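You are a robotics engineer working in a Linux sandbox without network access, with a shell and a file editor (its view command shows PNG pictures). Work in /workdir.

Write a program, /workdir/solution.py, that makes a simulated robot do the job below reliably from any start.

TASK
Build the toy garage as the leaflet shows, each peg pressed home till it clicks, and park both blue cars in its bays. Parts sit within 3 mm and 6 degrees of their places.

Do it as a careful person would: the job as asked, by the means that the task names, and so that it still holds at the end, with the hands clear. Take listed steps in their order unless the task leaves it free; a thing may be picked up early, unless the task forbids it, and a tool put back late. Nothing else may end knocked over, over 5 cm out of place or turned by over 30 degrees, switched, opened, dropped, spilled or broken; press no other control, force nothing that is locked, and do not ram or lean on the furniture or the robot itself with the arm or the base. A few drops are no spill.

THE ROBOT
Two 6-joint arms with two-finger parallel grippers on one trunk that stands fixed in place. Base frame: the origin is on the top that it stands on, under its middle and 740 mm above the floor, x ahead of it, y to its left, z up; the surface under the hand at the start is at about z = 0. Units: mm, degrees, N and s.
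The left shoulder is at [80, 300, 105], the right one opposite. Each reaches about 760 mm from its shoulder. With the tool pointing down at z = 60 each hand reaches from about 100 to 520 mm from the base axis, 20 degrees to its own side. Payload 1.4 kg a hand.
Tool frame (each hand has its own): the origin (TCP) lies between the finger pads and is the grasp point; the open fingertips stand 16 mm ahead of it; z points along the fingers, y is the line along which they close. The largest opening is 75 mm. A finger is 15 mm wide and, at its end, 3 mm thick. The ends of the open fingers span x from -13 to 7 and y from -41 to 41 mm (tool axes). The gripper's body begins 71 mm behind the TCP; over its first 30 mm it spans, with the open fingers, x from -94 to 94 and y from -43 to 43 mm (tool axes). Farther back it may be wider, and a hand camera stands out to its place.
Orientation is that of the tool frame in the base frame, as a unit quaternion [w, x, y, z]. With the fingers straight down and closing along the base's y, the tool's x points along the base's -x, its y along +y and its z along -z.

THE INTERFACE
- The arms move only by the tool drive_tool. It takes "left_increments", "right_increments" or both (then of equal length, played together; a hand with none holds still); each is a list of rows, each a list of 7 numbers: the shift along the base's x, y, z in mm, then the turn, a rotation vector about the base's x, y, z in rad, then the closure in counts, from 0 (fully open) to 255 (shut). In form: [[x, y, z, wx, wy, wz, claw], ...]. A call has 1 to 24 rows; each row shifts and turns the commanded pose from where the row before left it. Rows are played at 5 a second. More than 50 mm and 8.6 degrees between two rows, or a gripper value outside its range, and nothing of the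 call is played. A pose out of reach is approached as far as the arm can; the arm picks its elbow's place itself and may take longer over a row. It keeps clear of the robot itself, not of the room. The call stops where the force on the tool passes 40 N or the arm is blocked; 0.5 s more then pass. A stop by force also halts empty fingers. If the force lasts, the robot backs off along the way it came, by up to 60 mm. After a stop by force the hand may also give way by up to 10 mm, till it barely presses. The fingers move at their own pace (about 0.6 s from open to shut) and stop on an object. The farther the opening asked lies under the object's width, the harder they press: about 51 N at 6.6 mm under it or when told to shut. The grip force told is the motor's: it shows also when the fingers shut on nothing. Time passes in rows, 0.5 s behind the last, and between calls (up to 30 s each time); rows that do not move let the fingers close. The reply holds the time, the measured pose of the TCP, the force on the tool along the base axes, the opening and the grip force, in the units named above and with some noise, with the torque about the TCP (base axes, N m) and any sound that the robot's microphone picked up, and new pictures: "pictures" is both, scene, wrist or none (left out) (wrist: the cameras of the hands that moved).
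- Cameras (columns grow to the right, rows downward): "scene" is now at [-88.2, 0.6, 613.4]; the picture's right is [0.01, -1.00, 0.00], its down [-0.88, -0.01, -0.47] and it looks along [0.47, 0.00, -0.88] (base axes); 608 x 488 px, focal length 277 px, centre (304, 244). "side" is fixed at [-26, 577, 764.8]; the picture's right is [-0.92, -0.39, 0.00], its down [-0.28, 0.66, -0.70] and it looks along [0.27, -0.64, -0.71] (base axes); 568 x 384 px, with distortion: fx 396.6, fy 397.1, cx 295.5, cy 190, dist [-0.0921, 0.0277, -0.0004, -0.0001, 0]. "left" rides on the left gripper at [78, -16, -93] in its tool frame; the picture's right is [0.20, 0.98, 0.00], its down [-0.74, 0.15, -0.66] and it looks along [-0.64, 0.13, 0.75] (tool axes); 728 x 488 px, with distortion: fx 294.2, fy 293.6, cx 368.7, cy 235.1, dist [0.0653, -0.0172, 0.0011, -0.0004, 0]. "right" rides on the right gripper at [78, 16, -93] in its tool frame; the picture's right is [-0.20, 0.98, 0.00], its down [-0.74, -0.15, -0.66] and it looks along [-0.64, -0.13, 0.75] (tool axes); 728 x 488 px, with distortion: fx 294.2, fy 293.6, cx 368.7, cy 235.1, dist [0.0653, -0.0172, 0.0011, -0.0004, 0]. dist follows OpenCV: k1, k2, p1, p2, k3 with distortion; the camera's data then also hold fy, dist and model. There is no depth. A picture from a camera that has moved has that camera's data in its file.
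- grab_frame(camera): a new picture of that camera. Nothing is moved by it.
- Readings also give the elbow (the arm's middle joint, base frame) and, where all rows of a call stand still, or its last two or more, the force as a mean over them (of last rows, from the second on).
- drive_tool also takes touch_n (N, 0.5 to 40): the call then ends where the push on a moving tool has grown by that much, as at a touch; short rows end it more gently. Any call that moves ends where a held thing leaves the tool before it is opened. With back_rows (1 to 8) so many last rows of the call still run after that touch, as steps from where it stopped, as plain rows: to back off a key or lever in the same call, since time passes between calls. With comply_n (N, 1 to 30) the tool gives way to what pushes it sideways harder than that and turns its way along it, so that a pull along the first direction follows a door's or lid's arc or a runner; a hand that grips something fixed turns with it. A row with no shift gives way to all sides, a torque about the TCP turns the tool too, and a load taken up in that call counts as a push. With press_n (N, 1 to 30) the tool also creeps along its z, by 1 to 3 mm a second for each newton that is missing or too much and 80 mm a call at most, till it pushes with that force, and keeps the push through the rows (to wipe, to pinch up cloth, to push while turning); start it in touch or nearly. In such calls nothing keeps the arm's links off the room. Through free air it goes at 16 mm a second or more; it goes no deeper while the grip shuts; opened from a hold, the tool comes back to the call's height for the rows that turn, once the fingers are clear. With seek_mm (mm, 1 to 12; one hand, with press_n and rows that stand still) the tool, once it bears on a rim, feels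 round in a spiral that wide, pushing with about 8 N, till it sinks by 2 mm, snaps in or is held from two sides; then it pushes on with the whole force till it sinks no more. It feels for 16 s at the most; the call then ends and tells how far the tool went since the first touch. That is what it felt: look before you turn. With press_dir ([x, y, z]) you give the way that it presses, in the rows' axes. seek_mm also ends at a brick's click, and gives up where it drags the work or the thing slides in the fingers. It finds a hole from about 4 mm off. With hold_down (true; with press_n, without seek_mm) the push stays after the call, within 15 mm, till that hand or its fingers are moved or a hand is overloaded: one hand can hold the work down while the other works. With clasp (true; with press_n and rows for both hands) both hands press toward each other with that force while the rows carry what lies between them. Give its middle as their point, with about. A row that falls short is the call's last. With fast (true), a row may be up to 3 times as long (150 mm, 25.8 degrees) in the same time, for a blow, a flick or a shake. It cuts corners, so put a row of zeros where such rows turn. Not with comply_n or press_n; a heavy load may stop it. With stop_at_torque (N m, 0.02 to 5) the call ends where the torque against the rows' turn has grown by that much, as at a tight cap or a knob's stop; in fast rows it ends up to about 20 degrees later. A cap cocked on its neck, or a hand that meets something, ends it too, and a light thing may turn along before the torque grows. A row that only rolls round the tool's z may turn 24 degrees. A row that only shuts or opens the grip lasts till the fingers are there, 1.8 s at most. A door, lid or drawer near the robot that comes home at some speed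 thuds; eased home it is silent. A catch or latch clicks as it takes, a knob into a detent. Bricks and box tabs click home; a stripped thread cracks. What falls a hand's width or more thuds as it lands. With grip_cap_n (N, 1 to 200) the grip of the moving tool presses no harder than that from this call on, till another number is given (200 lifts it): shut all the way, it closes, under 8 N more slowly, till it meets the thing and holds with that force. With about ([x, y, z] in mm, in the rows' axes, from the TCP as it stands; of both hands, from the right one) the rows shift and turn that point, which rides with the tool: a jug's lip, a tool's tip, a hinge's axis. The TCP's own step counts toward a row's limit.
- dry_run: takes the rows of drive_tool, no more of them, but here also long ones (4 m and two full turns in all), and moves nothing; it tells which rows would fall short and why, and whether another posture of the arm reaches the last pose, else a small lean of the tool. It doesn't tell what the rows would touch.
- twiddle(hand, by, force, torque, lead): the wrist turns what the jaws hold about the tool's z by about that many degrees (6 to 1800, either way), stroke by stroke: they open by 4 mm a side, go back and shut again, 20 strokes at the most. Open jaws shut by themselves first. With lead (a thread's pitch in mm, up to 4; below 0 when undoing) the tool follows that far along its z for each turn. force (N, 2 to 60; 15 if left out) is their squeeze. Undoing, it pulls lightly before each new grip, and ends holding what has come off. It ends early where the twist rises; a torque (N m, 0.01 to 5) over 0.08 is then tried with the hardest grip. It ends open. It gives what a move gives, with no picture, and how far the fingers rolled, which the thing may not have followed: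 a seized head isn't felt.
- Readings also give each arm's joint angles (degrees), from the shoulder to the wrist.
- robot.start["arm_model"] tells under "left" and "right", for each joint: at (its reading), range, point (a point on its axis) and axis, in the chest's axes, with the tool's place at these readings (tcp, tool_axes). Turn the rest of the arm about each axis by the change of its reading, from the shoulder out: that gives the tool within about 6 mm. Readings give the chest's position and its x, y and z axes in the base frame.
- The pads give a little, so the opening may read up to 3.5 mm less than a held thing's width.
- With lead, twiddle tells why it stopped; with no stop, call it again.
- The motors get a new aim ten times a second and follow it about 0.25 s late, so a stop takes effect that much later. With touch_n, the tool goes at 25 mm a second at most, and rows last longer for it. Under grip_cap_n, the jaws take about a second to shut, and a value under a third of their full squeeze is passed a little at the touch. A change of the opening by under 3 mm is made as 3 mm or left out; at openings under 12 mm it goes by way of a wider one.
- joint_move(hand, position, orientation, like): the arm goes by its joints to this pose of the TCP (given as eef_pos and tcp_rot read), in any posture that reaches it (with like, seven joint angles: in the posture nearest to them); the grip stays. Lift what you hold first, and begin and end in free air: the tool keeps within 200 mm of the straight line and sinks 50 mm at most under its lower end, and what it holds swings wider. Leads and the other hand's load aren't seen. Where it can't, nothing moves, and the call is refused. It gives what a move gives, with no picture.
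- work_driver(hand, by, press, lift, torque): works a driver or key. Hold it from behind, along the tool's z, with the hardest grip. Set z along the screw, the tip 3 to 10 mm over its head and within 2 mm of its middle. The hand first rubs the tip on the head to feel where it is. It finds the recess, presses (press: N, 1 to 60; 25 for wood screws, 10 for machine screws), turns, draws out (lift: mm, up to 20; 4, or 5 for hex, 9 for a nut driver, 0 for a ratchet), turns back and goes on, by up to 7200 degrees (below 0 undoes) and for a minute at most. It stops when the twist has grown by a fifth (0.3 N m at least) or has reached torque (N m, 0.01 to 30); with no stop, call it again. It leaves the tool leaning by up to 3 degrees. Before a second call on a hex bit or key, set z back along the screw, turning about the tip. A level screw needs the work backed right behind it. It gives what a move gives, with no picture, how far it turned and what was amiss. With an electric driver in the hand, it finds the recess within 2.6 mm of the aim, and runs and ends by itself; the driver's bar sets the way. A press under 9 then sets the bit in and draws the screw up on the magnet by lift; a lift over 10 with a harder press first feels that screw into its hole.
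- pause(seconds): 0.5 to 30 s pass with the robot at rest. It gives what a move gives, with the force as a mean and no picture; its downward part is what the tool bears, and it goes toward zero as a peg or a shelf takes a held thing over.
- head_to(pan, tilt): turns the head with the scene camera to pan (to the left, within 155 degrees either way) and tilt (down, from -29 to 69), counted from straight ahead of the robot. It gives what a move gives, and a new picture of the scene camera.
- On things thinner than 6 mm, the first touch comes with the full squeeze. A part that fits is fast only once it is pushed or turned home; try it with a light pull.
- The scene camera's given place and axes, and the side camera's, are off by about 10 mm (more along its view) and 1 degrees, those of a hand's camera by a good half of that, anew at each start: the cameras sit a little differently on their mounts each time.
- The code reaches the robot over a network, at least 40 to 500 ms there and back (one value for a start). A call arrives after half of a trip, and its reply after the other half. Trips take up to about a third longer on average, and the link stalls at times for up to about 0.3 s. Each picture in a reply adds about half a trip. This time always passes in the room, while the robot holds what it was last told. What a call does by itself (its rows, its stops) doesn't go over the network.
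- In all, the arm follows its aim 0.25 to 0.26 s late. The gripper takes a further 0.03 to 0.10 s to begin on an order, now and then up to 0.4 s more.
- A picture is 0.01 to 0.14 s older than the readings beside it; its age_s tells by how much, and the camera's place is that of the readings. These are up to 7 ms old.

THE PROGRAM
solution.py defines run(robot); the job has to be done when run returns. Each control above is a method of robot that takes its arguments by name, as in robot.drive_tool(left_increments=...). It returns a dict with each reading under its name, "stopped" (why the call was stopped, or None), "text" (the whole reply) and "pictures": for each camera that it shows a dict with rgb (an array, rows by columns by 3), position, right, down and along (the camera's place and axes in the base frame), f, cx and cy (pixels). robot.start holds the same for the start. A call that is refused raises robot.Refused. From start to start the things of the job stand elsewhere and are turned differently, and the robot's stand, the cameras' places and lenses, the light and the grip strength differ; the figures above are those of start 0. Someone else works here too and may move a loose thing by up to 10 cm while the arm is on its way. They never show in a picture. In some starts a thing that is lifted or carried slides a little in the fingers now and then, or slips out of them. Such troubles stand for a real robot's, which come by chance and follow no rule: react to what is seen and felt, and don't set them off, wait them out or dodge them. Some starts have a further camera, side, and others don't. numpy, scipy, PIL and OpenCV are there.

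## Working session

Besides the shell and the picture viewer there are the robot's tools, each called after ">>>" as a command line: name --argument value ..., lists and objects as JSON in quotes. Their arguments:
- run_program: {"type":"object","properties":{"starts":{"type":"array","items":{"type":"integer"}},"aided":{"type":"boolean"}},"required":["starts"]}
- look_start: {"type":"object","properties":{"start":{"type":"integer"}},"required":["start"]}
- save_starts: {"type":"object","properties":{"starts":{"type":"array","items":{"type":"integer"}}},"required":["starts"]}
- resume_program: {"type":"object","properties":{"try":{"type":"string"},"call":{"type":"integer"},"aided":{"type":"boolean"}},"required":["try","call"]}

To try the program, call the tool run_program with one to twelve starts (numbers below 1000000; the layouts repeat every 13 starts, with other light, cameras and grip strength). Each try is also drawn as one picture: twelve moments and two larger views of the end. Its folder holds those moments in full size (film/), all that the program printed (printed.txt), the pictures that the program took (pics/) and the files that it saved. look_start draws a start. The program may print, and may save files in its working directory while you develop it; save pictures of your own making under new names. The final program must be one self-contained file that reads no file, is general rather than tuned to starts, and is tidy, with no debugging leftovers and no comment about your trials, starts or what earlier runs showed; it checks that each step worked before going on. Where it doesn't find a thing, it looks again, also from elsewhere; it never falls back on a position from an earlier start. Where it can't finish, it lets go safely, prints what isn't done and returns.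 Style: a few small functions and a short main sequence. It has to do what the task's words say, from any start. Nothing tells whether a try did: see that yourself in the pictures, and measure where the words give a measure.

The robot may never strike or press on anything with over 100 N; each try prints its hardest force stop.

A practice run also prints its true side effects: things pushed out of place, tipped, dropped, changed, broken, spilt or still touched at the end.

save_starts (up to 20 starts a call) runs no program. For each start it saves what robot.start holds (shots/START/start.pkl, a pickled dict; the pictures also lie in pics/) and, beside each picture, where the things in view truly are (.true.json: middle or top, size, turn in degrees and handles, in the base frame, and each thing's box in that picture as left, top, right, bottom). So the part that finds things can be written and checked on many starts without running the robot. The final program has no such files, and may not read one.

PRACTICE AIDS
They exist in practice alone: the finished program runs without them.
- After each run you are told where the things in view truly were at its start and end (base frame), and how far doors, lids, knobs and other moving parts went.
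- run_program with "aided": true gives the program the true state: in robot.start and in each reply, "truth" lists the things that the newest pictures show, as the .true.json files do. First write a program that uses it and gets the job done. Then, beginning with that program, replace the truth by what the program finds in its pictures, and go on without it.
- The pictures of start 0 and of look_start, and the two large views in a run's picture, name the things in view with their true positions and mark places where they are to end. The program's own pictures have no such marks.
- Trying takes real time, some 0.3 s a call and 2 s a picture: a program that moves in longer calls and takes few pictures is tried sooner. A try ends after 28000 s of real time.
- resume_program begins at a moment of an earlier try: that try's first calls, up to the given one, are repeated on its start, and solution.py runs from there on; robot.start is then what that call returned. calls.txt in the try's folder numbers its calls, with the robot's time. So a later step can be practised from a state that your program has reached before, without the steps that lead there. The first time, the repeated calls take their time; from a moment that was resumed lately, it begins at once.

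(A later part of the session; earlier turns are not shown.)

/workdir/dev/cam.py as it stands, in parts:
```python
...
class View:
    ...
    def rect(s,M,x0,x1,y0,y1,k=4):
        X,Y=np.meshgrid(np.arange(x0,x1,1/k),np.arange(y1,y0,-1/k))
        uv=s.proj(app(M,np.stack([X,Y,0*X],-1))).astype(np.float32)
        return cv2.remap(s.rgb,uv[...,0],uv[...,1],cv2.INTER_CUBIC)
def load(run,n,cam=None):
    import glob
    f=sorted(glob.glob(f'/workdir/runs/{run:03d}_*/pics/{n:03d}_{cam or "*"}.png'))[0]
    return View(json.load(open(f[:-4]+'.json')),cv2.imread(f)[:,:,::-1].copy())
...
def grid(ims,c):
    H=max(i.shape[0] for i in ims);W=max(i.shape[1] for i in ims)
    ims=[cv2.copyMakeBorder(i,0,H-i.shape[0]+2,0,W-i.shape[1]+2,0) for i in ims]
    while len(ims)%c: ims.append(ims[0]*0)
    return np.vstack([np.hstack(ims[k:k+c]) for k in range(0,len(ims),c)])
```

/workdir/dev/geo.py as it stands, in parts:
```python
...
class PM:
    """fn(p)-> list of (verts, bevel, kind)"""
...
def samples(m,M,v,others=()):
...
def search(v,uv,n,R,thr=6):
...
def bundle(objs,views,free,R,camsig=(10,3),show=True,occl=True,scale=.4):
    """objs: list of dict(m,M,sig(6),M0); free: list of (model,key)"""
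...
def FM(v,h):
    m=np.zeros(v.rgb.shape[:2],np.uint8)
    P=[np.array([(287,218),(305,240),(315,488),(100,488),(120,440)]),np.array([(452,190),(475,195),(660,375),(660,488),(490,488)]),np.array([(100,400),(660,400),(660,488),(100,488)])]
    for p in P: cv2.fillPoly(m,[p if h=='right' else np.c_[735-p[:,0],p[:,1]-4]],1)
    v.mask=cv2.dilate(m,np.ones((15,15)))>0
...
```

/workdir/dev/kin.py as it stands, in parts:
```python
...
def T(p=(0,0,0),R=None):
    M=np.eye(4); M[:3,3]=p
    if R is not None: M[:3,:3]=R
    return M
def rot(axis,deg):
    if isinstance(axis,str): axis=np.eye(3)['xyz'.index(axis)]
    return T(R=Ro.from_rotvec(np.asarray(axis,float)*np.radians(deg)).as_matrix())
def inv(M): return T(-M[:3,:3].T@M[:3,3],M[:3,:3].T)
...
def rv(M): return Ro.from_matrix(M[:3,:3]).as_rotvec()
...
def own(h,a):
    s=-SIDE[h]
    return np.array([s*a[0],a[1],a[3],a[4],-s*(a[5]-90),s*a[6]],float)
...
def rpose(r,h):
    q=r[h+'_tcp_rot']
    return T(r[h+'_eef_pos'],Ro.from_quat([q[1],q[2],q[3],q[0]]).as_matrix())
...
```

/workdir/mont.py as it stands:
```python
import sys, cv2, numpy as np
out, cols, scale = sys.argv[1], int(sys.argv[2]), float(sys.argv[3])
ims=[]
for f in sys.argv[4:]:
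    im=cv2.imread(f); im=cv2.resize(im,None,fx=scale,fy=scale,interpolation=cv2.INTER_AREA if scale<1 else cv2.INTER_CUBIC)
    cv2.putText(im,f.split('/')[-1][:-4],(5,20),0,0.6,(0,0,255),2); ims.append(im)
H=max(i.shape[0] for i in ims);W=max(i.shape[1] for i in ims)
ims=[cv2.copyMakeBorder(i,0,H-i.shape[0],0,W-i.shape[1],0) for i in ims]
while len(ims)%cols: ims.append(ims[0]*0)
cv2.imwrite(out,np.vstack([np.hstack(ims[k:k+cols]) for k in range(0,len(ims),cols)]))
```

>>> run_program --starts '[0,2,11,6]' --aided true

```text
start 0: the program ran to its end; ended at 156 s after 76 calls; force stops 0; side effects: none; picture: runs/005_start0/film.png
truly, at the start (base frame, mm): garage base middle [253.0, -2.0, 12.0], turned 46.0 degrees; parking deck middle [399.0, 291.0, 25.0], turned -90.0 degrees; mini coupe middle [240.0, -250.0, 17.0], turned -90.0 degrees; mini coupe middle [242.0, -386.0, 17.0], turned -132.0 degrees; fuel pump middle [361.0, -336.0, 12.0], turned -78.0 degrees; fuel pump middle [400.0, -392.0, 27.0], turned -90.0 degrees; pillar middle [465.0, -218.0, 45.0], turned -90.0 degrees; pillar middle [465.0, -276.0, 45.0], turned -90.0 degrees; pillar middle [465.0, -334.0, 45.0], turned -90.0 degrees; pillar middle [465.0, -392.0, 45.0], turned -90.0 degrees; garage ramp middle [254.0, 289.0, 45.0], turned -90.0 degrees; lamp post middle [400.0, -218.0, 38.0], turned -90.0 degrees; lamp post middle [400.0, -276.0, 38.0], turned -90.0 degrees; parking sign middle [330.0, -392.0, 36.0], turned -90.0 degrees; railing middle [328.0, -234.0, 9.0], turned 103.0 degrees; railing middle [294.0, -270.0, 16.0], turned -90.0 degrees
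truly, at the end (base frame, mm): garage base middle [253.0, -2.0, 12.0], turned 46.0 degrees; parking deck middle [399.0, 291.0, 25.0], turned -90.0 degrees; mini coupe middle [240.0, -250.0, 17.0], turned -90.0 degrees; mini coupe middle [242.0, -386.0, 17.0], turned -132.0 degrees; fuel pump middle [361.0, -336.0, 12.0], turned -78.0 degrees; fuel pump middle [400.0, -392.0, 27.0], turned -90.0 degrees; pillar middle [465.0, -218.0, 45.0], turned -90.0 degrees; pillar middle [465.0, -276.0, 45.0], turned -90.0 degrees; pillar middle [465.0, -334.0, 45.0], turned -90.0 degrees; pillar middle [465.0, -392.0, 45.0], turned -90.0 degrees; garage ramp middle [254.0, 289.0, 45.0], turned -90.0 degrees; lamp post middle [400.0, -218.0, 38.0], turned -90.0 degrees; lamp post middle [400.0, -276.0, 38.0], turned -90.0 degrees; parking sign middle [330.0, -392.0, 36.0], turned -90.0 degrees; railing middle [328.0, -234.0, 9.0], turned 103.0 degrees; railing middle [294.0, -270.0, 16.0], turned -90.0 degrees
err [6.34 1.38 0.91] [ 1.16 -2.03 -0.5 ] [-0.4, -0.8, -0.4] [67.1 -6.  81.4 72.7 -1.3 40.7] 75.0 None 121.5
right cmd [228.13 -21.01 272.57] err [-0.83 -1.99 -1.97] [-0.77 -1.74  1.84] [-0.8, -1.0, -1.6] [52.3 -5.7 81.1 74.2 -0.9 64.6] 75.0 None 123.1
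right cmd [221.72  -4.52 158.29] err [-0.52 -1.08  5.21] [ 0.19 -1.42  0.81] [0.6, 0.3, 1.2] [52.3  8.4 87.7 74.1  4.3 66.3] 75.0 None 124.7
right cmd [253.86   2.81 181.57] err [-0.76 -0.91 -8.17] [-0.97 -0.59  1.04] [-0.9, 0.1, -0.9] [ 45.9   8.4  87.7  76.   10.3 104.4] 75.0 None 126.9
right cmd [232.54  17.98 129.62] err [-0.24 -2.48  8.08] [1.13 0.25 0.51] [0.2, -0.1, 1.7] [ 57.1   9.3  91.7  71.9  -5.1 108.4] 75.0 None 128.6
right cmd [212.11  18.98 288.58] err [ 7.79  1.12 -7.18] [-0.94 -0.85 -0.55] [0.3, 0.2, -0.6] [ 57.2  -4.4  80.8  73.9  -1.1 108.8] 75.0 None 130.2
right cmd [ 356.86 -398.41  265.63] err [ 1.24  1.81 -6.63] [ 1.64  0.35 -3.46] [-0.3, -0.1, -1.6] [-12.4  -4.4  80.6  74.4  -0.5 -40.8] 75.0 None 133.4
right cmd [ 300.3  -331.02  147.98] err [-1.7  -2.28  0.62] [-0.69  1.08 -0.55] [1.4, 0.0, 1.4] [-12.7 -15.2 112.2  66.4  17.2 -44.5] 75.0 None 135.1
right cmd [ 313.64 -334.63  154.24] err [-2.24  0.03 -1.44] [ 0.78 -0.22 -1.11] [-2.1, 0.6, -0.9] [-11.3  -9.3 106.1  70.7  16.8 -51.4] 75.0 None 136.6
right cmd [ 333.18 -354.93  145.83] err [-2.78 -0.87 -0.83] [-0.94 -0.22 -0.58] [-1.5, 0.8, -1.2] [-15.9  -1.6 100.6  76.4  21.4 -79.1] 75.0 None 138.2
right cmd [ 333.18 -354.93  145.83] err [-2.48 -1.17 -0.63] [-0.81 -0.35 -0.11] [-1.9, 1.2, -1.3] [-16.1  -1.5 100.5  76.6  21.6 -79.7] 46.0 None 143.2
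right cmd [ 333.18 -354.93  145.83] err [-2.28 -0.97 -0.43] [-0.81 -0.35 -0.11] [-0.7, 1.2, -1.5] [-16.1  -1.5 100.5  76.5  21.7 -79.7] 19.0 None 145.2
right cmd [ 333.18 -354.93  145.83] err [-2.28 -1.17 -0.93] [-0.71  0.14 -0.08] [-1.3, 0.7, -1.6] [-16.1  -1.1 100.1  76.9  21.7 -79.7] 0.0 None 147.3
right cmd [ 333.18 -354.93  145.83] err [-1.98 -1.27 -0.53] [-0.65  0.04 -0.09] [-0.6, 0.9, -0.5] [-16.1  -1.1 100.1  76.9  21.7 -79.7] 75.0 None 149.5
right cmd [ 366.42 -433.67  277.35] err [ -0.72   7.57 -12.75] [2.46 1.99 1.13] [-0.6, 0.2, -0.5] [-16.   -4.5  81.2  75.9   2.1 -79.7] 75.0 None 151.1
right cmd [ 232.16 -545.88  259.26] err [-0.66  2.38 -4.86] [0.84 1.45 2.43] [0.3, -0.3, -0.1] [-54.7  -4.6  80.4  75.7   0.4  -2.3] 75.0 None 154.7
right cmd [ 158.51 -440.68  212.52] err [ 0.49 -0.32  3.58] [-0.32 -0.18  0.64] [0.6, 1.1, 1.3] [-55.2 -34.8 109.1  75.4   0.5  -0.8] 75.0 None 156.4

start 2: the program ran to its end; ended at 161 s after 71 calls; force stops 2, the hardest at 55 N; side effects: none; picture: runs/005_start2/film.png
truly, at the start (base frame, mm): garage base middle [393.0, 190.0, 12.0], turned -98.0 degrees; parking deck middle [400.0, 490.0, 25.0], turned -90.0 degrees; mini coupe middle [240.0, -50.0, 17.0], turned -90.0 degrees; mini coupe middle [263.0, -195.0, 17.0], turned -32.0 degrees; fuel pump middle [385.0, -121.0, 12.0], turned -178.0 degrees; fuel pump middle [412.0, -214.0, 13.0], turned 94.0 degrees; pillar middle [465.0, -18.0, 45.0], turned -90.0 degrees; pillar middle [465.0, -76.0, 45.0], turned -90.0 degrees; pillar middle [465.0, -134.0, 45.0], turned -90.0 degrees; pillar middle [465.0, -192.0, 45.0], turned -90.0 degrees; garage ramp middle [252.0, 516.0, 28.0], turned -77.0 degrees; lamp post middle [400.0,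 -18.0, 38.0], turned -90.0 degrees; lamp post middle [400.0, -76.0, 38.0], turned -90.0 degrees; parking sign middle [330.0, -192.0, 36.0], turned -90.0 degrees; railing middle [202.0, 40.0, 5.0], turned -1.0 degrees; railing middle [220.0, -126.0, 9.0], turned 100.0 degrees
truly, at the end (base frame, mm): garage base middle [393.0, 190.0, 12.0], turned -98.0 degrees; parking deck middle [400.0, 490.0, 25.0], turned -90.0 degrees; mini coupe middle [240.0, -50.0, 17.0], turned -90.0 degrees; mini coupe middle [263.0, -195.0, 17.0], turned -32.0 degrees; fuel pump middle [385.0, -121.0, 12.0], turned -178.0 degrees; fuel pump middle [412.0, -214.0, 13.0], turned 94.0 degrees; pillar middle [465.0, -18.0, 45.0], turned -90.0 degrees; pillar middle [465.0, -76.0, 45.0], turned -90.0 degrees; pillar middle [465.0, -134.0, 45.0], turned -90.0 degrees; pillar middle [465.0, -192.0, 45.0], turned -90.0 degrees; garage ramp middle [252.0, 516.0, 28.0], turned -77.0 degrees; lamp post middle [400.0, -18.0, 38.0], turned -90.0 degrees; lamp post middle [400.0, -76.0, 38.0], turned -90.0 degrees; parking sign middle [330.0, -192.0, 36.0], turned -90.0 degrees; railing middle [202.0, 40.0, 5.0], turned -1.0 degrees; railing middle [220.0, -126.0, 9.0], turned 100.0 degrees
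 4.7  91.   72.5  10.7 -35. ] 74.9 stopped in row 4 (right hand): the arm was blocked (forearm on something outside); the commanded pose is now the measured one 131.2
right cmd [ 356.69 -187.37  166.54] err [ -33.39 -228.43    3.56] [ -3.28  12.09 -74.07] [1.5, 1.3, 1.7] [-26.    6.7  86.3  81.4  13.1 -37.8] 74.9 stopped in row 3 (right hand): the arm was blocked (forearm on something outside); the commanded pose is now the measured one 132.9
right cmd [ 229.89 -156.82  145.86] err [ -25.89 -232.98    2.44] [ -2.41  -3.32 -76.57] [0.9, 0.2, 1.2] [-27.3 -25.7 118.   78.3   7.9 -57.5] 74.9 None 135.2
right cmd [ 327.2  -115.87  271.89] err [ -36.6  -240.63   -6.69] [ 28.43   6.78 -70.46] [-0.6, 0.3, 0.2] [-19.7 -21.8  92.9  76.3  18.2 -41.5] 74.9 None 137.4
right cmd [199.48 -22.17 264.67] err [  45.22 -296.93   -9.97] [ -9.78  -1.78 -29.07] [-1.2, -1.2, -1.9] [-15.5 -22.1  92.   86.9  11.6  -3.2] 74.9 None 139.5
right cmd [173.54 -95.63 149.92] err [  42.46 -291.57   -2.12] [-13.27 -12.25 -25.47] [1.0, 0.4, 1.4] [-16.6 -32.1 123.5  66.6 -10.7 -10.8] 74.9 None 141.7
right cmd [ 149.66 -104.58  146.64] err [  41.64 -295.02   -1.24] [-10.1  -11.53 -27.8 ] [0.7, 0.1, 2.0] [-32.2 -43.4 129.3  64.1   1.3 -24.3] 74.9 None 143.6
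right cmd [ 149.66 -104.58  146.64] err [  41.64 -294.72   -1.54] [-10.   -11.62 -27.56] [0.2, 0.5, 0.9] [-32.2 -43.6 129.5  64.1   1.4 -24.4] 46.1 None 146.2
right cmd [ 149.66 -104.58  146.64] err [  41.94 -295.12   -1.24] [-10.08 -11.78 -27.69] [0.4, 0.5, 0.7] [-32.2 -43.6 129.5  63.8   1.4 -24.4] 18.9 None 148.7
right cmd [ 149.66 -104.58  146.64] err [  41.94 -295.22   -1.74] [-10.   -11.62 -27.56] [-0.5, 1.6, 0.9] [-32.3 -43.5 129.6  63.8   1.4 -24.4] 0.0 None 151.2
right cmd [ 149.66 -104.58  146.64] err [  41.64 -295.12   -2.14] [-10.08 -11.78 -27.69] [1.8, -0.4, 2.3] [-32.3 -43.7 129.7  63.8   1.4 -24.4] 74.9 None 153.9
right cmd [152.75  -0.13 266.23] err [  47.15 -324.57  -40.03] [-17.75  -5.78 -30.61] [-0.5, -0.5, -1.4] [-15.7 -33.7 104.2  85.7   6.8  -7.4] 74.9 None 155.8
right cmd [ 232.16 -545.88  259.26] err [110.34 148.48 -13.46] [20.05  2.37 20.94] [0.9, 2.2, 2.9] [-26.1   6.2  69.9  87.7   9.5  12.4] 74.6 stopped in row 10 (right hand): the force on the tool passed its limit at 55 N (the readings are from after the stop); the commanded pose is now the measured one 158.7
right cmd [ 158.51 -440.68  212.52] err [107.59 138.68 -20.52] [17.19  4.49 22.15] [1.5, -1.7, 1.8] [ -7.3 -19.8 105.2  77.2   1.3  28. ] 74.9 None 160.8

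start 11: the program ran to its end; ended at 179 s after 74 calls; force stops 0; side effects: none; picture: runs/005_start11/film.png
truly, at the start (base frame, mm): garage base middle [265.0, -189.0, 12.0], turned 82.0 degrees; parking deck middle [400.0, 90.0, 25.0], turned -90.0 degrees; mini coupe middle [240.0, -450.0, 17.0], turned -90.0 degrees; mini coupe middle [46.0, -577.0, 13.0], turned -137.0 degrees; fuel pump middle [260.0, -362.0, 8.0], turned 91.0 degrees; fuel pump middle [362.0, -535.0, 12.0], turned 145.0 degrees; pillar middle [465.0, -418.0, 45.0], turned -90.0 degrees; pillar middle [465.0, -476.0, 45.0], turned -90.0 degrees; pillar middle [465.0, -534.0, 45.0], turned -90.0 degrees; pillar middle [465.0, -592.0, 45.0], turned -90.0 degrees; garage ramp middle [243.0, 96.0, 28.0], turned -89.0 degrees; lamp post middle [400.0, -418.0, 38.0], turned -90.0 degrees; lamp post middle [400.0, -476.0, 38.0], turned -90.0 degrees; parking sign middle [330.0, -592.0, 36.0], turned -90.0 degrees; railing middle [360.0, -440.0, 9.0], turned 100.0 degrees; railing middle [127.0, -459.0, 5.0], turned -47.0 degrees
truly, at the end (base frame, mm): garage base middle [265.0, -189.0, 12.0], turned 82.0 degrees; parking deck middle [400.0, 90.0, 25.0], turned -90.0 degrees; mini coupe middle [240.0, -450.0, 17.0], turned -90.0 degrees; mini coupe middle [46.0, -577.0, 13.0], turned -137.0 degrees; fuel pump middle [260.0, -362.0, 8.0], turned 91.0 degrees; fuel pump middle [362.0, -535.0, 12.0], turned 145.0 degrees; pillar middle [465.0, -418.0, 45.0], turned -90.0 degrees; pillar middle [465.0, -476.0, 45.0], turned -90.0 degrees; pillar middle [465.0, -534.0, 45.0], turned -90.0 degrees; pillar middle [465.0, -592.0, 45.0], turned -90.0 degrees;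 garage ramp middle [243.0, 96.0, 28.0], turned -89.0 degrees; lamp post middle [400.0, -418.0, 38.0], turned -90.0 degrees; lamp post middle [400.0, -476.0, 38.0], turned -90.0 degrees; parking sign middle [330.0, -592.0, 36.0], turned -90.0 degrees; railing middle [360.0, -440.0, 9.0], turned 100.0 degrees; railing middle [127.0, -459.0, 5.0], turned -47.0 degrees
4  0.53 -1.04] [0.3, -0.3, 1.4] [ 27.6 -31.3 121.7  76.5   2.4 -92.3] 74.9 None 135.9
right cmd [ 264.32 -228.09  148.52] err [-2.12 -1.41 -3.32] [ 0.52  0.25 -1.22] [-1.6, -1.3, -1.6] [ 29.9 -17.6 114.7  79.2   1.4 -95.4] 74.9 None 137.8
right cmd [ 276.31 -479.05  170.74] err [-5.71  4.85 -2.04] [-0.35  1.38  0.73] [-0.3, 1.7, -1.2] [-42.3  -6.5 100.4  70.4  14.5 -42.1] 74.9 None 142.7
right cmd [ 303.19 -421.39  178.4 ] err [-0.69 -1.61 -1.7 ] [0.67 0.78 0.51] [0.7, -0.9, 1.1] [-26.5  -8.1 100.2  67.8  -2.6   7.3] 74.9 None 145.3
right cmd [ 363.32 -411.44  167.77] err [-3.82  1.84 -1.17] [ 0.27 -0.26  0.39] [-3.0, 0.0, -1.1] [-18.4   5.5  88.6  73.4 -14.5  49.4] 74.9 None 147.7
right cmd [ 240.65 -503.89  148.29] err [ 1.35 -4.31 -2.09] [-0.47  0.61  1.16] [0.7, -1.5, 0.3] [-61.8  -1.4 102.5  78.4   6.4  92.7] 74.9 None 151.6
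right cmd [ 240.99 -503.12  144.43] err [ 0.71 -3.78 -0.03] [0.18 0.1  0.57] [0.9, -1.1, 0.2] [-61.8  -1.4 102.9  78.3   6.4  92.8] 74.9 None 153.3
right cmd [ 261.12 -578.45  282.64] err [-0.62  3.85 -8.44] [2.37 0.35 0.93] [1.4, -0.3, -0.8] [-61.9  -4.3  80.4  76.3   1.3  92.8] 74.9 None 155.4
right cmd [ 211.19 -574.99  266.19] err [-2.09  0.79 -6.49] [ 2.14 -0.45 -2.88] [0.3, -0.6, -0.6] [-55.9  -4.2  80.1  75.6   0.2 -44. ] 74.9 None 160.1
right cmd [ 177.6  -475.6   132.49] err [-2.3  -2.8  -0.39] [ 0.3   0.93 -1.1 ] [0.2, -0.9, 0.7] [-55.7 -14.3 114.3  71.4   9.1 -46.2] 74.9 None 162.4
right cmd [ 177.6  -475.6   132.49] err [-1.9  -2.3   0.31] [ 0.04  0.72 -1.02] [0.6, -0.9, 1.5] [-55.7 -14.6 114.4  71.4   9.2 -46.2] 46.1 None 164.9
right cmd [ 177.6  -475.6   132.49] err [-1.9  -2.2   0.11] [ 0.14  0.71 -0.89] [0.1, -1.7, 1.0] [-55.7 -14.6 114.4  71.4   9.2 -46.3] 19.0 None 167.4
right cmd [ 177.6  -475.6   132.49] err [-1.9  -2.2   0.01] [ 0.14  0.71 -0.89] [1.1, -1.0, 0.2] [-55.7 -14.6 114.4  71.4   9.2 -46.3] 0.0 None 169.9
right cmd [ 177.6  -475.6   132.49] err [-1.9  -2.1  -0.09] [ 0.15  0.83 -0.89] [-1.1, -1.6, 0.4] [-55.7 -14.6 114.5  71.4   9.2 -46.3] 74.9 None 172.6
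right cmd [ 211.19 -574.99  266.19] err [ 2.21 -0.71  1.21] [-0.33 -1.56  0.03] [-1.6, 1.4, 0.3] [-55.6  -5.6  80.6  73.8   1.1 -46.5] 74.9 None 174.5
right cmd [ 232.16 -545.88  259.26] err [-2.86 -2.52 -0.16] [-0.88  0.84  2.19] [-1.0, -0.9, -0.7] [-55.4  -5.3  80.5  74.5   0.2  -2.9] 74.9 None 176.6
right cmd [ 158.51 -440.68  212.52] err [-0.11 -0.82  4.08] [-0.51 -0.31  0.05] [0.6, 0.0, 0.5] [-55.1 -35.  109.2  75.2  -0.   -0.1] 74.9 None 178.7

start 6: the program ran to its end; ended at 138 s after 71 calls; force stops 0; side effects: none; picture: runs/005_start6/film.png
truly, at the start (base frame, mm): garage base middle [297.0, 262.0, 12.0], turned -95.0 degrees; parking deck middle [354.0, 547.0, 25.0], turned -7.0 degrees; mini coupe middle [190.0, 0.0, 17.0], turned -90.0 degrees; mini coupe middle [0.0, -114.0, 13.0], turned 8.0 degrees; fuel pump middle [266.0, 52.0, 12.0], turned -81.0 degrees; fuel pump middle [350.0, -142.0, 27.0], turned -90.0 degrees; pillar middle [415.0, 32.0, 45.0], turned -90.0 degrees; pillar middle [415.0, -26.0, 45.0], turned -90.0 degrees; pillar middle [415.0, -84.0, 45.0], turned -90.0 degrees; pillar middle [415.0, -142.0, 45.0], turned -90.0 degrees; garage ramp middle [198.0, 586.0, 28.0], turned -87.0 degrees; lamp post middle [350.0, 32.0, 38.0], turned -90.0 degrees; lamp post middle [350.0, -26.0, 38.0], turned -90.0 degrees; parking sign middle [280.0, -142.0, 36.0], turned -90.0 degrees; railing middle [367.0, 101.0, 5.0], turned 14.0 degrees; railing middle [202.0, -107.0, 9.0], turned 114.0 degrees
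truly, at the end (base frame, mm): garage base middle [297.0, 262.0, 12.0], turned -95.0 degrees; parking deck middle [354.0, 547.0, 25.0], turned -7.0 degrees; mini coupe middle [190.0, 0.0, 17.0], turned -90.0 degrees; mini coupe middle [0.0, -114.0, 13.0], turned 8.0 degrees; fuel pump middle [266.0, 52.0, 12.0], turned -81.0 degrees; fuel pump middle [350.0, -142.0, 27.0], turned -90.0 degrees; pillar middle [415.0, 32.0, 45.0], turned -90.0 degrees; pillar middle [415.0, -26.0, 45.0], turned -90.0 degrees; pillar middle [415.0, -84.0, 45.0], turned -90.0 degrees; pillar middle [415.0, -142.0, 45.0], turned -90.0 degrees; garage ramp middle [198.0, 586.0, 28.0], turned -87.0 degrees; lamp post middle [350.0, 32.0, 38.0], turned -90.0 degrees; lamp post middle [350.0, -26.0, 38.0], turned -90.0 degrees; parking sign middle [280.0, -142.0, 36.0], turned -90.0 degrees; railing middle [367.0, 101.0, 5.0], turned 14.0 degrees; railing middle [202.0, -107.0, 9.0], turned 114.0 degrees
 3.16 -56.32] [2.2, 3.6, 0.1] [-28.5 -26.5 137.8  51.1  14.5   0.1] 74.8 stopped in row 10 (right hand): the arm was blocked (forearm on something outside); the commanded pose is now the measured one 115.7
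right cmd [ 272.01 -108.17  162.32] err [ -47.51 -232.33  -83.32] [ 12.38  12.1  -78.78] [-0.6, 2.2, 1.7] [-28.2 -25.3 134.9  58.4  15.8  -4.5] 75.0 stopped in row 4 (right hand): the arm was blocked (forearm on something outside); the commanded pose is now the measured one 117.1
right cmd [ 288.51 -113.59  163.16] err [ -52.41 -230.51  -91.36] [  8.71  13.25 -82.33] [-1.2, 0.7, -0.1] [-25.5 -18.8 132.3  57.5  15.4 -11.5] 75.0 None 118.8
right cmd [158.46 -88.79 152.01] err [  74.24 -254.41  -74.51] [ 15.94   0.25 -95.12] [0.7, -0.9, 1.7] [-24.6 -22.5 133.2  57.7  14.6 -12.5] 75.0 None 119.8
right cmd [ 194.18 -118.95  122.72] err [  33.12 -222.95  -56.42] [  -5.95   24.61 -111.17] [-0.6, 1.3, 0.8] [-24.7 -14.1 130.5  61.6  16.7 -22.1] 75.0 stopped in row 4 (right hand): the arm was blocked (forearm on something outside); the commanded pose is now the measured one 121.2
right cmd [ 224.09 -108.96  131.75] err [  32.51 -226.14  -61.45] [ -10.78   16.76 -116.5 ] [-1.1, 0.8, -1.6] [-16.3  -8.8 124.9  61.8  15.7 -33.4] 75.0 None 123.0
right cmd [ 224.09 -108.96  131.75] err [  33.11 -225.84  -61.55] [ -10.91   16.74 -116.26] [-1.5, 0.0, -0.6] [-16.2  -8.6 124.7  61.8  15.7 -33.6] 46.1 None 125.2
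right cmd [ 224.09 -108.96  131.75] err [  33.31 -225.84  -61.45] [ -10.78   16.63 -116.04] [-0.8, -0.3, -0.7] [-16.2  -8.6 124.7  61.8  15.7 -33.7] 19.0 None 127.4
right cmd [ 224.09 -108.96  131.75] err [  33.51 -225.94  -61.35] [ -10.84   16.47 -115.96] [-1.1, -0.5, -0.6] [-16.1  -8.6 124.6  61.8  15.6 -33.8] 0.0 None 129.6
right cmd [ 224.09 -108.96  131.75] err [  33.71 -226.24  -61.25] [ -10.84   16.47 -115.96] [-0.8, -0.2, -0.5] [-16.1  -8.6 124.6  61.8  15.6 -33.8] 75.0 None 132.0
right cmd [334.67 -94.16 282.5 ] err [  30.13 -226.84  -69.8 ] [ 59.61  25.82 -96.99] [-0.4, 1.5, -0.7] [-14.9 -16.8 106.6  51.8  26.3 -23.2] 75.0 None 133.8
right cmd [ 232.16 -545.88  259.26] err [160.64 185.28 -37.06] [  7.87 -17.55  49.83] [0.4, 0.5, 2.3] [-20.7  -8.3  97.6  52.6  22.6  -3.9] 75.0 stopped in row 7 (right hand): the arm was blocked (hand on something outside); the commanded pose is now the measured one 135.8
right cmd [ 158.51 -440.68  212.52] err [159.59 177.98 -38.52] [  6.46 -16.7   50.44] [0.8, -0.8, 0.4] [  1.8 -31.4 124.1  44.8   6.9  12.4] 75.0 None 137.7
```

```bash
cd /workdir; ls -ld --time-style=full-iso runs/*/solution.py runs/*/log.pkl
```

```text
-rw-r--r-- 1 agent agent 12852850 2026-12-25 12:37:07.165105849 +0000 runs/003_start0/log.pkl
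-rw-r--r-- 1 agent agent     2442 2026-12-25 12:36:42.236239294 +0000 runs/003_start0/solution.py
-rw-r--r-- 1 agent agent 41687871 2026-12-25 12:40:42.877113733 +0000 runs/004_start0/log.pkl
-rw-r--r-- 1 agent agent     2038 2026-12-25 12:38:50.121858891 +0000 runs/004_start0/solution.py
-rw-r--r-- 1 agent agent 53299397 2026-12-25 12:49:49.853133725 +0000 runs/005_start0/log.pkl
-rw-r--r-- 1 agent agent     2703 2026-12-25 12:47:27.450529396 +0000 runs/005_start0/solution.py
-rw-r--r-- 1 agent agent 56485923 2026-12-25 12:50:03.461134222 +0000 runs/005_start11/log.pkl
-rw-r--r-- 1 agent agent     2703 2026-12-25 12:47:30.485744375 +0000 runs/005_start11/solution.py
-rw-r--r-- 1 agent agent 56488586 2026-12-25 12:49:52.393133818 +0000 runs/005_start2/log.pkl
-rw-r--r-- 1 agent agent     2703 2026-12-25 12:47:31.048585761 +0000 runs/005_start2/solution.py
-rw-r--r-- 1 agent agent 56484638 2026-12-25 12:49:42.065133440 +0000 runs/005_start6/log.pkl
-rw-r--r-- 1 agent agent     2703 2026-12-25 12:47:30.634588406 +0000 runs/005_start6/solution.py
```

```bash
cd /workdir; grep -n -m3 -B3 "stopped" runs/005_start2/printed.txt | cut -c1-260 | head -14;  grep -n -m2 -B3 "stopped" runs/005_start6/printed.txt | cut -c1-260 | head; ls runs/005_start2/film; python3 mont.py tmp/m.png 2 1 $(for s in 2 6 11 0; do ls runs/005_start$s/pics/*scene.png | tail -1; done)
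```

```text
34-left cmd [273.6  542.32 271.09] err [-2.3  -4.22 -8.59] [-2.29  1.07 -0.51] [-0.5, -0.7, -0.1] [ 55.8  -4.4  80.7  76.2  -0.8 -62. ] 74.9 None 87.1
35-left cmd [232.16 545.88 259.26] err [ 0.24 -2.88 -5.96] [-2.31 -0.46  2.81] [-0.5, 1.6, 0.1] [55.3 -4.6 80.6 75.6 -0.3 -3. ] 74.9 None 89.7
36-left cmd [158.51 440.68 212.52] err [-0.61 -0.68  3.18] [-0.   -0.3  -0.18] [0.4, 0.4, 1.3] [ 55.4 -35.  109.3  75.6  -0.5   0.4] 74.9 None 91.8
37:right cmd [ 232.16 -545.88  259.26] err [-58.26 140.98 -28.56] [16.   -0.4   0.79] [-0.3, 3.3, -0.8] [-53.1 -25.9  99.1  89.2   8.4   4.9] 74.6 stopped in row 4 (right hand): the force on the tool passed its limit at 50 N (the readings are from after the st
--
39-right cmd [353.02  85.7  152.65] err [-179.52 -488.7    79.05] [ -13.99    4.93 -103.69] [-1.2, 2.9, 0.0] [-52.9 -26.4  99.1  89.3   8.5   4.9] 74.9 None 95.8
40-right cmd [278.49 112.8  171.95] err [-104.99 -515.8    59.75] [ -2.61   8.25 -81.26] [-0.6, 3.3, 1.1] [-52.9 -26.4  99.1  89.3   8.5   4.9] 74.9 None 97.1
41-right cmd [255.14 103.21 195.58] err [ -81.64 -506.31   36.12] [ -4.98   8.24 -77.06] [-1.7, 3.4, -0.2] [-52.9 -26.4  99.1  89.3   8.5   4.9] 74.9 None 98.4
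42:right cmd [298.73  69.44 153.66] err [-111.63 -466.64   77.04] [ -4.71   8.96 -76.11] [-0.8, 5.6, 3.1] [-53.1 -25.5  99.7  88.6  18.8 -14.4] 74.9 stopped in row 5 (right hand): the arm was blocked (forearm on something outside); the commanded pose is now th
--
44-right cmd [323.76 100.18 146.66] err [ -88.86 -463.88   48.14] [-29.68  19.51 -41.75] [-1.3, -0.3, -2.1] [-31.6 -13.  100.2  87.9   7.1  22.3] 74.9 None 104.2
45-right cmd [261.42  96.26 217.18] err [ -25.92 -460.36  -21.48] [-21.05  19.62 -41.09] [-0.6, 0.2, -1.6] [-31.6 -13.   99.9  87.9   7.1  22.4] 74.9 None 105.6
46-right cmd [313.79 138.65 157.53] err [ -25.79 -466.25  -15.23] [-14.57  37.   -31.05] [-0.7, -1.1, 0.4] [-24.3  -2.6 106.2  81.7  10.3  63.2] 74.9 None 108.1
47:right cmd [273.12  16.   195.7 ] err [ -31.72 -432.9   -40.5 ] [ 32.4   -3.59 -76.47] [0.9, 0.2, -0.4] [-52.2 -36.5 129.4  55.2  35.5 -43.4] 74.9 stopped in row 16 (right hand): the arm was blocked (forearm on something outside); the commanded pose is now t
1-left cmd [397.4 293.6 163.8] err [-0.8 -0.2  1.3] [ 0.    0.75 -0.32] [1.2, -1.0, 2.7] [-0.7 14.7 77.9 76.5 -0.7 -0.8] 75.0 None 1.0
2-left cmd [158.51 440.68 212.52] err [ 0.99 -1.68  2.38] [-0.23  0.12 -1.14] [0.9, -0.6, 1.1] [ 54.7 -34.7 109.2  75.7  -0.6   0.8] 75.0 None 4.1
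3-right cmd [ 398.2 -294.3  174.7] err [-2.4  0.5  1.2] [0.13 0.87 0.19] [0.7, 0.2, 2.0] [ 0.7 15.5 74.3 79.6  0.5  0.8] 75.0 None 5.2
4:right cmd [ 158.51 -440.68  212.52] err [135.39  77.68   3.98] [13.44 -0.88 42.15] [10.4, 15.7, 1.2] [-24.  -13.6  96.4  75.7  14.5  -5.5] 73.4 stopped in row 8 (right hand): the arm was blocked; the commanded pose is now the measured one 7.5
--
36-left cmd [204.87 622.17 288.49] err [-1.87 -3.47 -9.69] [-2.03  2.16 -0.32] [-0.9, -1.5, 0.8] [ 58.7  -4.2  80.4  76.7   0.7 109.6] 75.0 None 80.9
37-left cmd [232.16 545.88 259.26] err [-4.36 -0.78 -2.76] [-0.74  1.65 -1.68] [0.2, 1.0, -0.2] [55.3 -4.4 79.6 76.4 -0.1  2.2] 75.0 None 84.6
38-left cmd [158.51 440.68 212.52] err [-1.71 -1.58  3.88] [-0.25  0.28 -1.37] [-0.7, 0.4, 0.6] [ 55.6 -34.6 108.7  76.3  -0.9   1.7] 75.0 None 86.5
39:right cmd [ 232.16 -545.88  259.26] err [ 61.04 189.08 -38.66] [16.29  2.85 44.6 ] [0.7, 0.5, 0.9] [-22.5  -9.5  91.4  81.3  14.7  -7.1] 75.0 stopped in row 3 (right hand): the arm was blocked; the commanded pose is now the measured one 87.7
00_0s.png
01_10s.png
02_25s.png
03_37s.png
04_49s.png
05_65s.png
06_83s.png
07_96s.png
08_108s.png
09_122s.png
10_146s.png
11_161s.png
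```

View /workdir/tmp/m.png

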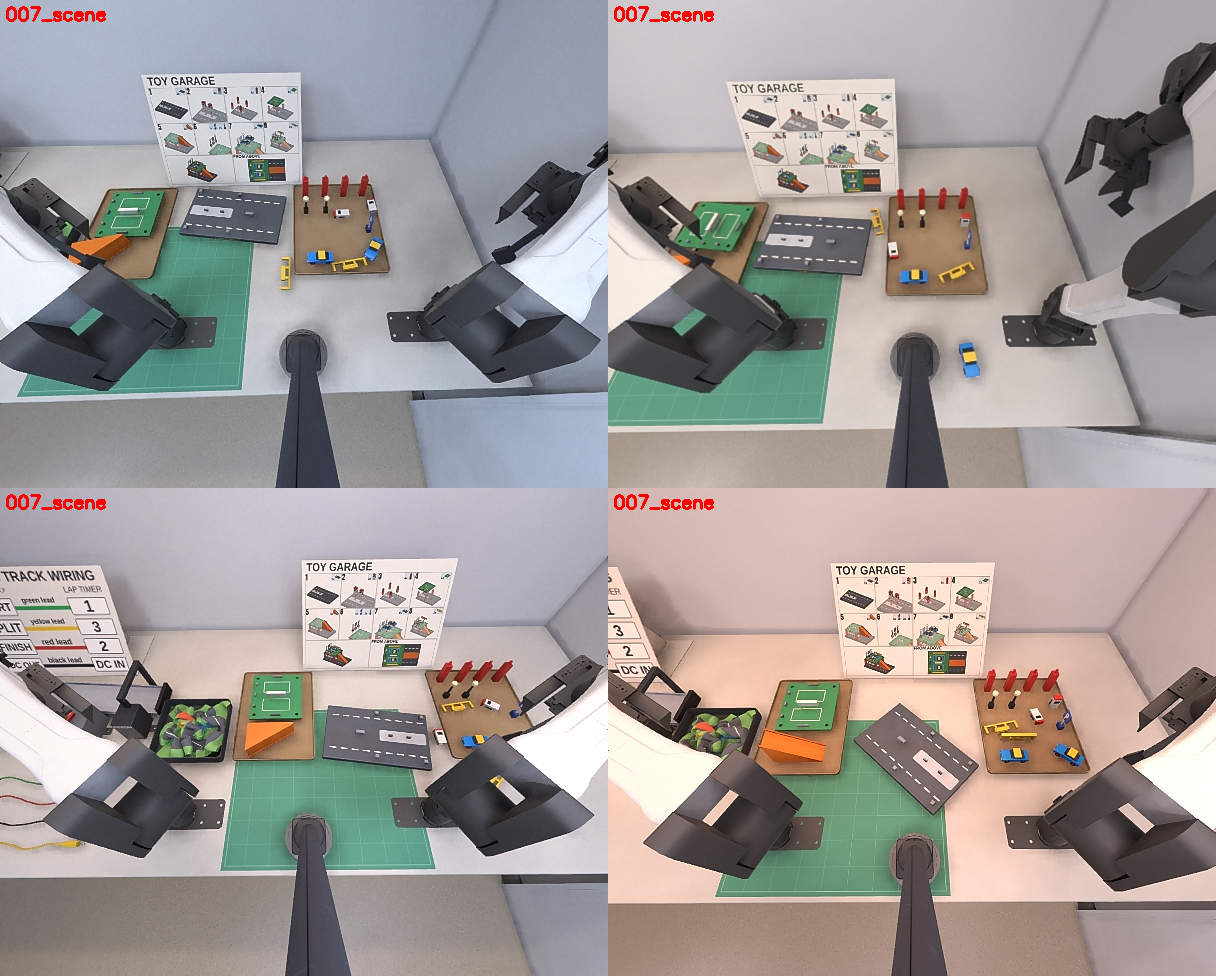

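View /workdir/runs/005_start6/film.png

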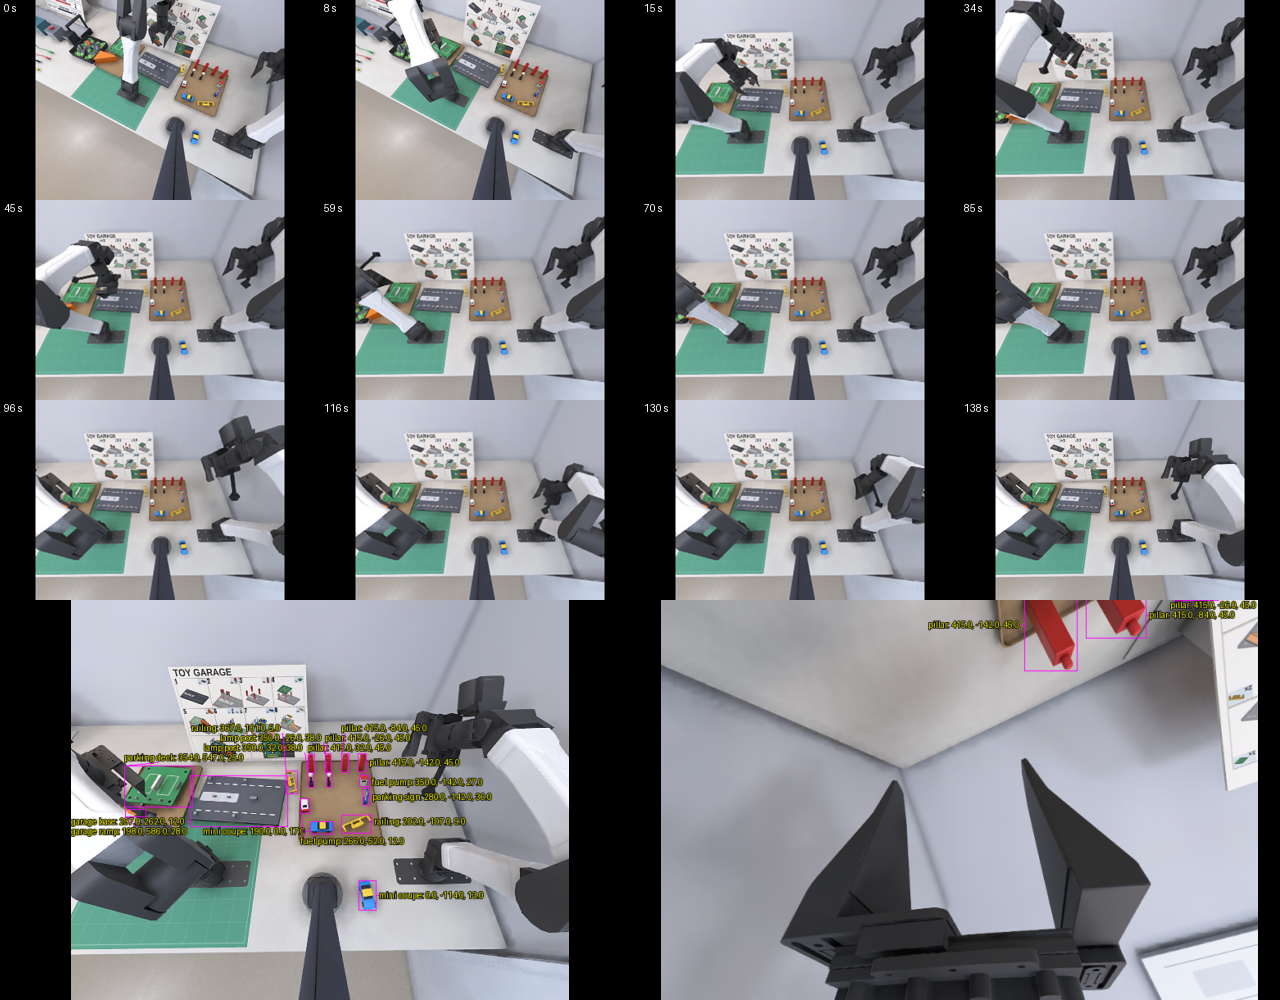

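```bash
cd /workdir
cd dev; cat > t4.py <<'E'
from geo import *
import pickle
P0={'z': 14, 'bev': 1.5, 'd0': -120.3, 'dp': 29.45, 'dy': 52.8, 'dl': 17.2, 'dw': 3.74, 'ix': -69.7, 'il': 123.5, 'iw': 34.4, 'px0': -122, 'px1': 0, 'py': 68, 'pw': 10, 'pz': 24, 'c': 1.14, 'ch': 1.85, 'fx0': -85, 'fx1': -37, 'fw': 11, 'fd': 5, 'fz': 23, 'rx': 45.4, 'rw': 24, 'rd': 10, 'rz': 23}
m=PM(base,P0,2.5)
tpl=np.zeros((170,280),np.float32)
for k in range(9):
    for s in (-1,1): x=int(140-120.3+29.45*k); y=int(85+s*52.8); tpl[y-2:y+2,x-8:x+9]=1
tpl[68:102,9:132]=.8
tpl=cv2.GaussianBlur(tpl,(0,0),2)
data={}
for s in (0,2,11,6):
    log=pickle.load(open(f'../runs/005_start{s}/log.pkl','rb')); t=[t for t in log[0]['truth'] if t['name']=='garage base'] or [t for r in log for t in r.get('truth',[]) if t['name']=='garage base']
    t=t[0]; B=T(t['centre'][:2]+[0])@rot('z',t['yaw']); out=[]; allv=[]
    for k,r in enumerate(log):
        if 'what' not in r or np.linalg.norm(r['what']-t['centre'])>1 or r['stopped'] or (r['hand']=='right' and s in (2,6)): continue
        h=r['hand']; v=View(r['pictures'][h]); FM(v,h); best=(-1,)
        for a in np.arange(-6,7,1.5):
            Bq=B@T([0,0,14])@rot('z',a); im=np.log(v.rect(Bq,-180,180,-125,125,1).astype(np.float32).mean(2)+20)
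            c=cv2.matchTemplate(im,tpl,cv2.TM_CCOEFF); _,mx,_,l=cv2.minMaxLoc(c-cv2.GaussianBlur(c,(0,0),8))
            if mx>best[0]: best=(mx,Bq@T([l[0]-40,40-l[1],-14]))
        v.pose=B@inv(best[1])@v.pose; o=[dict(m=m,M=B,M0=B,sig=np.ones(6)*.001)]
        for R in (10,8,6,4,3,2): bundle(o,[v],[],R,show=False)
        i,sh,uv,n,sil=samples(m,B,v); d,w=search(v,uv,n,2); good=((np.abs(d)<.5)&(w>0))[m.dec[i]].mean()
        D=v.pose@inv(v.read); q=own(h,r[h+'_joint angles'])
        print(s,h,k,'good %.2f'%good,v.pose[:3,3]-v.read[:3,3],np.degrees(rv(D)),q)
        if good>.6: out.append(dict(h=h,q=q,true=v.pose,read=v.read,tcp=rpose(r,h),cmd=r['cmd'],prev=own(h,log[k-1][h+'_joint angles']),B=B,k=k)); allv.append(v)
    data[s]=out
    if s==11: pickle.dump((allv,B),open('../tmp/bv.pkl','wb'))
pickle.dump(data,open('../tmp/cal.pkl','wb'))
E
time python3 t4.py | awk 'NR%3==0'
```

```text
0 left 10 good 0.96 [-20.04  -6.49  -9.76] [-3.83 -0.01  6.14] [-66.2  -1.5  99.6  71.4   6.3  41. ]
0 left 13 good 0.98 [-19.47 -12.   -11.93] [-3.3  -1.11  6.23] [-63.   19.5  81.7  77.    3.2   7.9]
0 left 16 good 0.69 [ 12.89   5.83 -17.96] [-6.24 -0.9   5.13] [-58.5 -28.6 124.   52.7  -2.  -40.8]
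0 left 23 good 0.96 [-19.66  -1.85  -9.07] [-3.24 -1.21  6.37] [-62.2  17.5  82.1  78.3   0.8  65.5]
0 left 26 good 0.96 [-17.55  -2.09  -7.22] [-3.54  0.18  6.08] [-64.8  -3.6 105.2  65.1   4.8  72.8]
0 right 47 good 0.98 [  3.17 -10.36  -5.67] [-0.97  0.2   0.37] [ 60.9   3.7  98.4  65.7   0.1 -33.3]
0 right 50 good 0.99 [ 4.1  -9.67 -4.22] [-1.37  0.02  0.46] [ 70.2  10.9  91.3  74.3 -11.4 -32.5]
0 right 53 good 0.99 [ 8.47 -4.72 -6.91] [-1.    0.38  0.33] [  67.2    8.4   98.6   69.6   -7.4 -101.5]
0 right 56 good 0.99 [-5.91 -2.19 -2.72] [-1.19  0.09  0.84] [39.2  4.  93.  74.4 21.1 28.8]
0 right 61 good 0.95 [-6.38  0.16 -5.84] [-1.66  0.23  0.7 ] [52.3  8.4 87.7 74.1  4.3 66.3]
2 left 8 good 0.89 [ 0.7  -4.1   5.19] [0.42 1.75 1.11] [  2.5 -13.5 110.9  63.3 -22.5 -56.3]
2 left 11 good 0.92 [ 3.8  -3.81  3.3 ] [1.49 1.31 0.94] [-15.9  10.2  87.9  74.6  -0.6 -82.7]
2 left 14 good 0.83 [-0.13 -1.67 -3.99] [2.54 0.25 0.84] [-51.5 -20.6 108.7  71.3  24.7 -93.5]
2 left 17 good 0.94 [-3.23 -1.02  9.99] [0.52 1.93 0.84] [ -8.4   3.4  91.   77.3 -13.1   6.5]
2 left 20 good 0.98 [0.21 7.5  5.13] [0.76 2.29 0.93] [-22.6   0.9  92.1  78.3   4.3  87.4]
2 left 23 good 0.87 [-3.06  7.76  1.53] [0.55 2.23 0.55] [-22.6 -25.6 122.4  57.7   3.1  72.5]
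11 left 10 good 0.53 [-7.7  -3.49 -4.28] [-0.59  0.3   1.44] [-51.3  10.4  76.9  72.3 -25.1  -1. ]
11 left 13 good 0.34 [-14.52   0.42  -2.02] [-0.55  0.52  1.92] [-70.9  13.8  75.7  67.6   1.5  11.1]
11 left 16 good 0.24 [ 25.64  23.38 -21.81] [-0.46 -2.96  1.8 ] [-59.2  36.6  49.1  76.9 -15.2 -42.4]
11 left 19 good 0.53 [-6.53  0.54 -9.72] [-0.58  0.73  2.14] [-73.4  39.7  46.8  79.6   7.   62.9]
11 left 22 good 0.66 [-4.91  0.   -5.91] [-0.44  1.08  1.5 ] [-60.4   2.6  91.1  57.7  -4.6 100. ]
11 right 41 good 0.93 [  6.53 -12.32  -6.63] [ 1.82  0.01 -4.11] [ 28.5 -16.3 112.7  75.2  -2.3  82.8]
11 right 44 good 0.95 [  4.16 -14.96  -6.49] [ 0.95  0.02 -4.23] [ 29.4  -6.1 108.6  78.8  -5.5 104.8]
11 right 47 good 0.92 [  8.04 -12.11  -5.45] [ 2.41  0.39 -4.15] [ 38.6 -30.5 123.9  69.7 -10.4  91.3]
11 right 52 good 0.96 [  2.6    9.17 -10.15] [ 1.6   0.36 -4.47] [ 30.7  -4.  106.2  77.3   2.1 -22.9]
11 right 55 good 0.83 [-10.07 -17.1   -9.04] [ 1.81  1.54 -4.27] [ 19.2 -24.2 117.4  78.4   9.1 -75.9]
6 left 8 good 0.97 [ 1.3  -0.2  -3.39] [ 1.05  2.62 -0.36] [  4.2  -9.6 109.7  75.2  -9.8 -42.9]
6 left 11 good 0.97 [ 0.59  0.88 -5.94] [ 1.35  2.67 -0.43] [ -4.5 -12.2 109.1  76.1  -2.6 -70.7]
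6 left 14 good 0.97 [  1.82   1.75 -11.43] [ 2.26  2.73 -0.49] [ -19.   -27.1  116.1   74.8    7.9 -102.5]
6 left 19 good 0.95 [4.43 6.22 1.58] [ 1.2   1.74 -0.33] [-16.4  -4.2 105.   79.2   0.6  37.7]
6 left 22 good 0.99 [ 6.34  7.28 -0.66] [ 1.2   1.85 -0.43] [-24.6 -11.9 111.6  80.6   7.8  69.4]
6 left 25 good 0.82 [ 8.38 32.52 -4.77] [ 0.82  2.58 -0.66] [-10.6 -16.2 116.1  76.5  -1.9 107.1]
real	0m14.768s
user	0m13.909s
sys	0m1.008s
```

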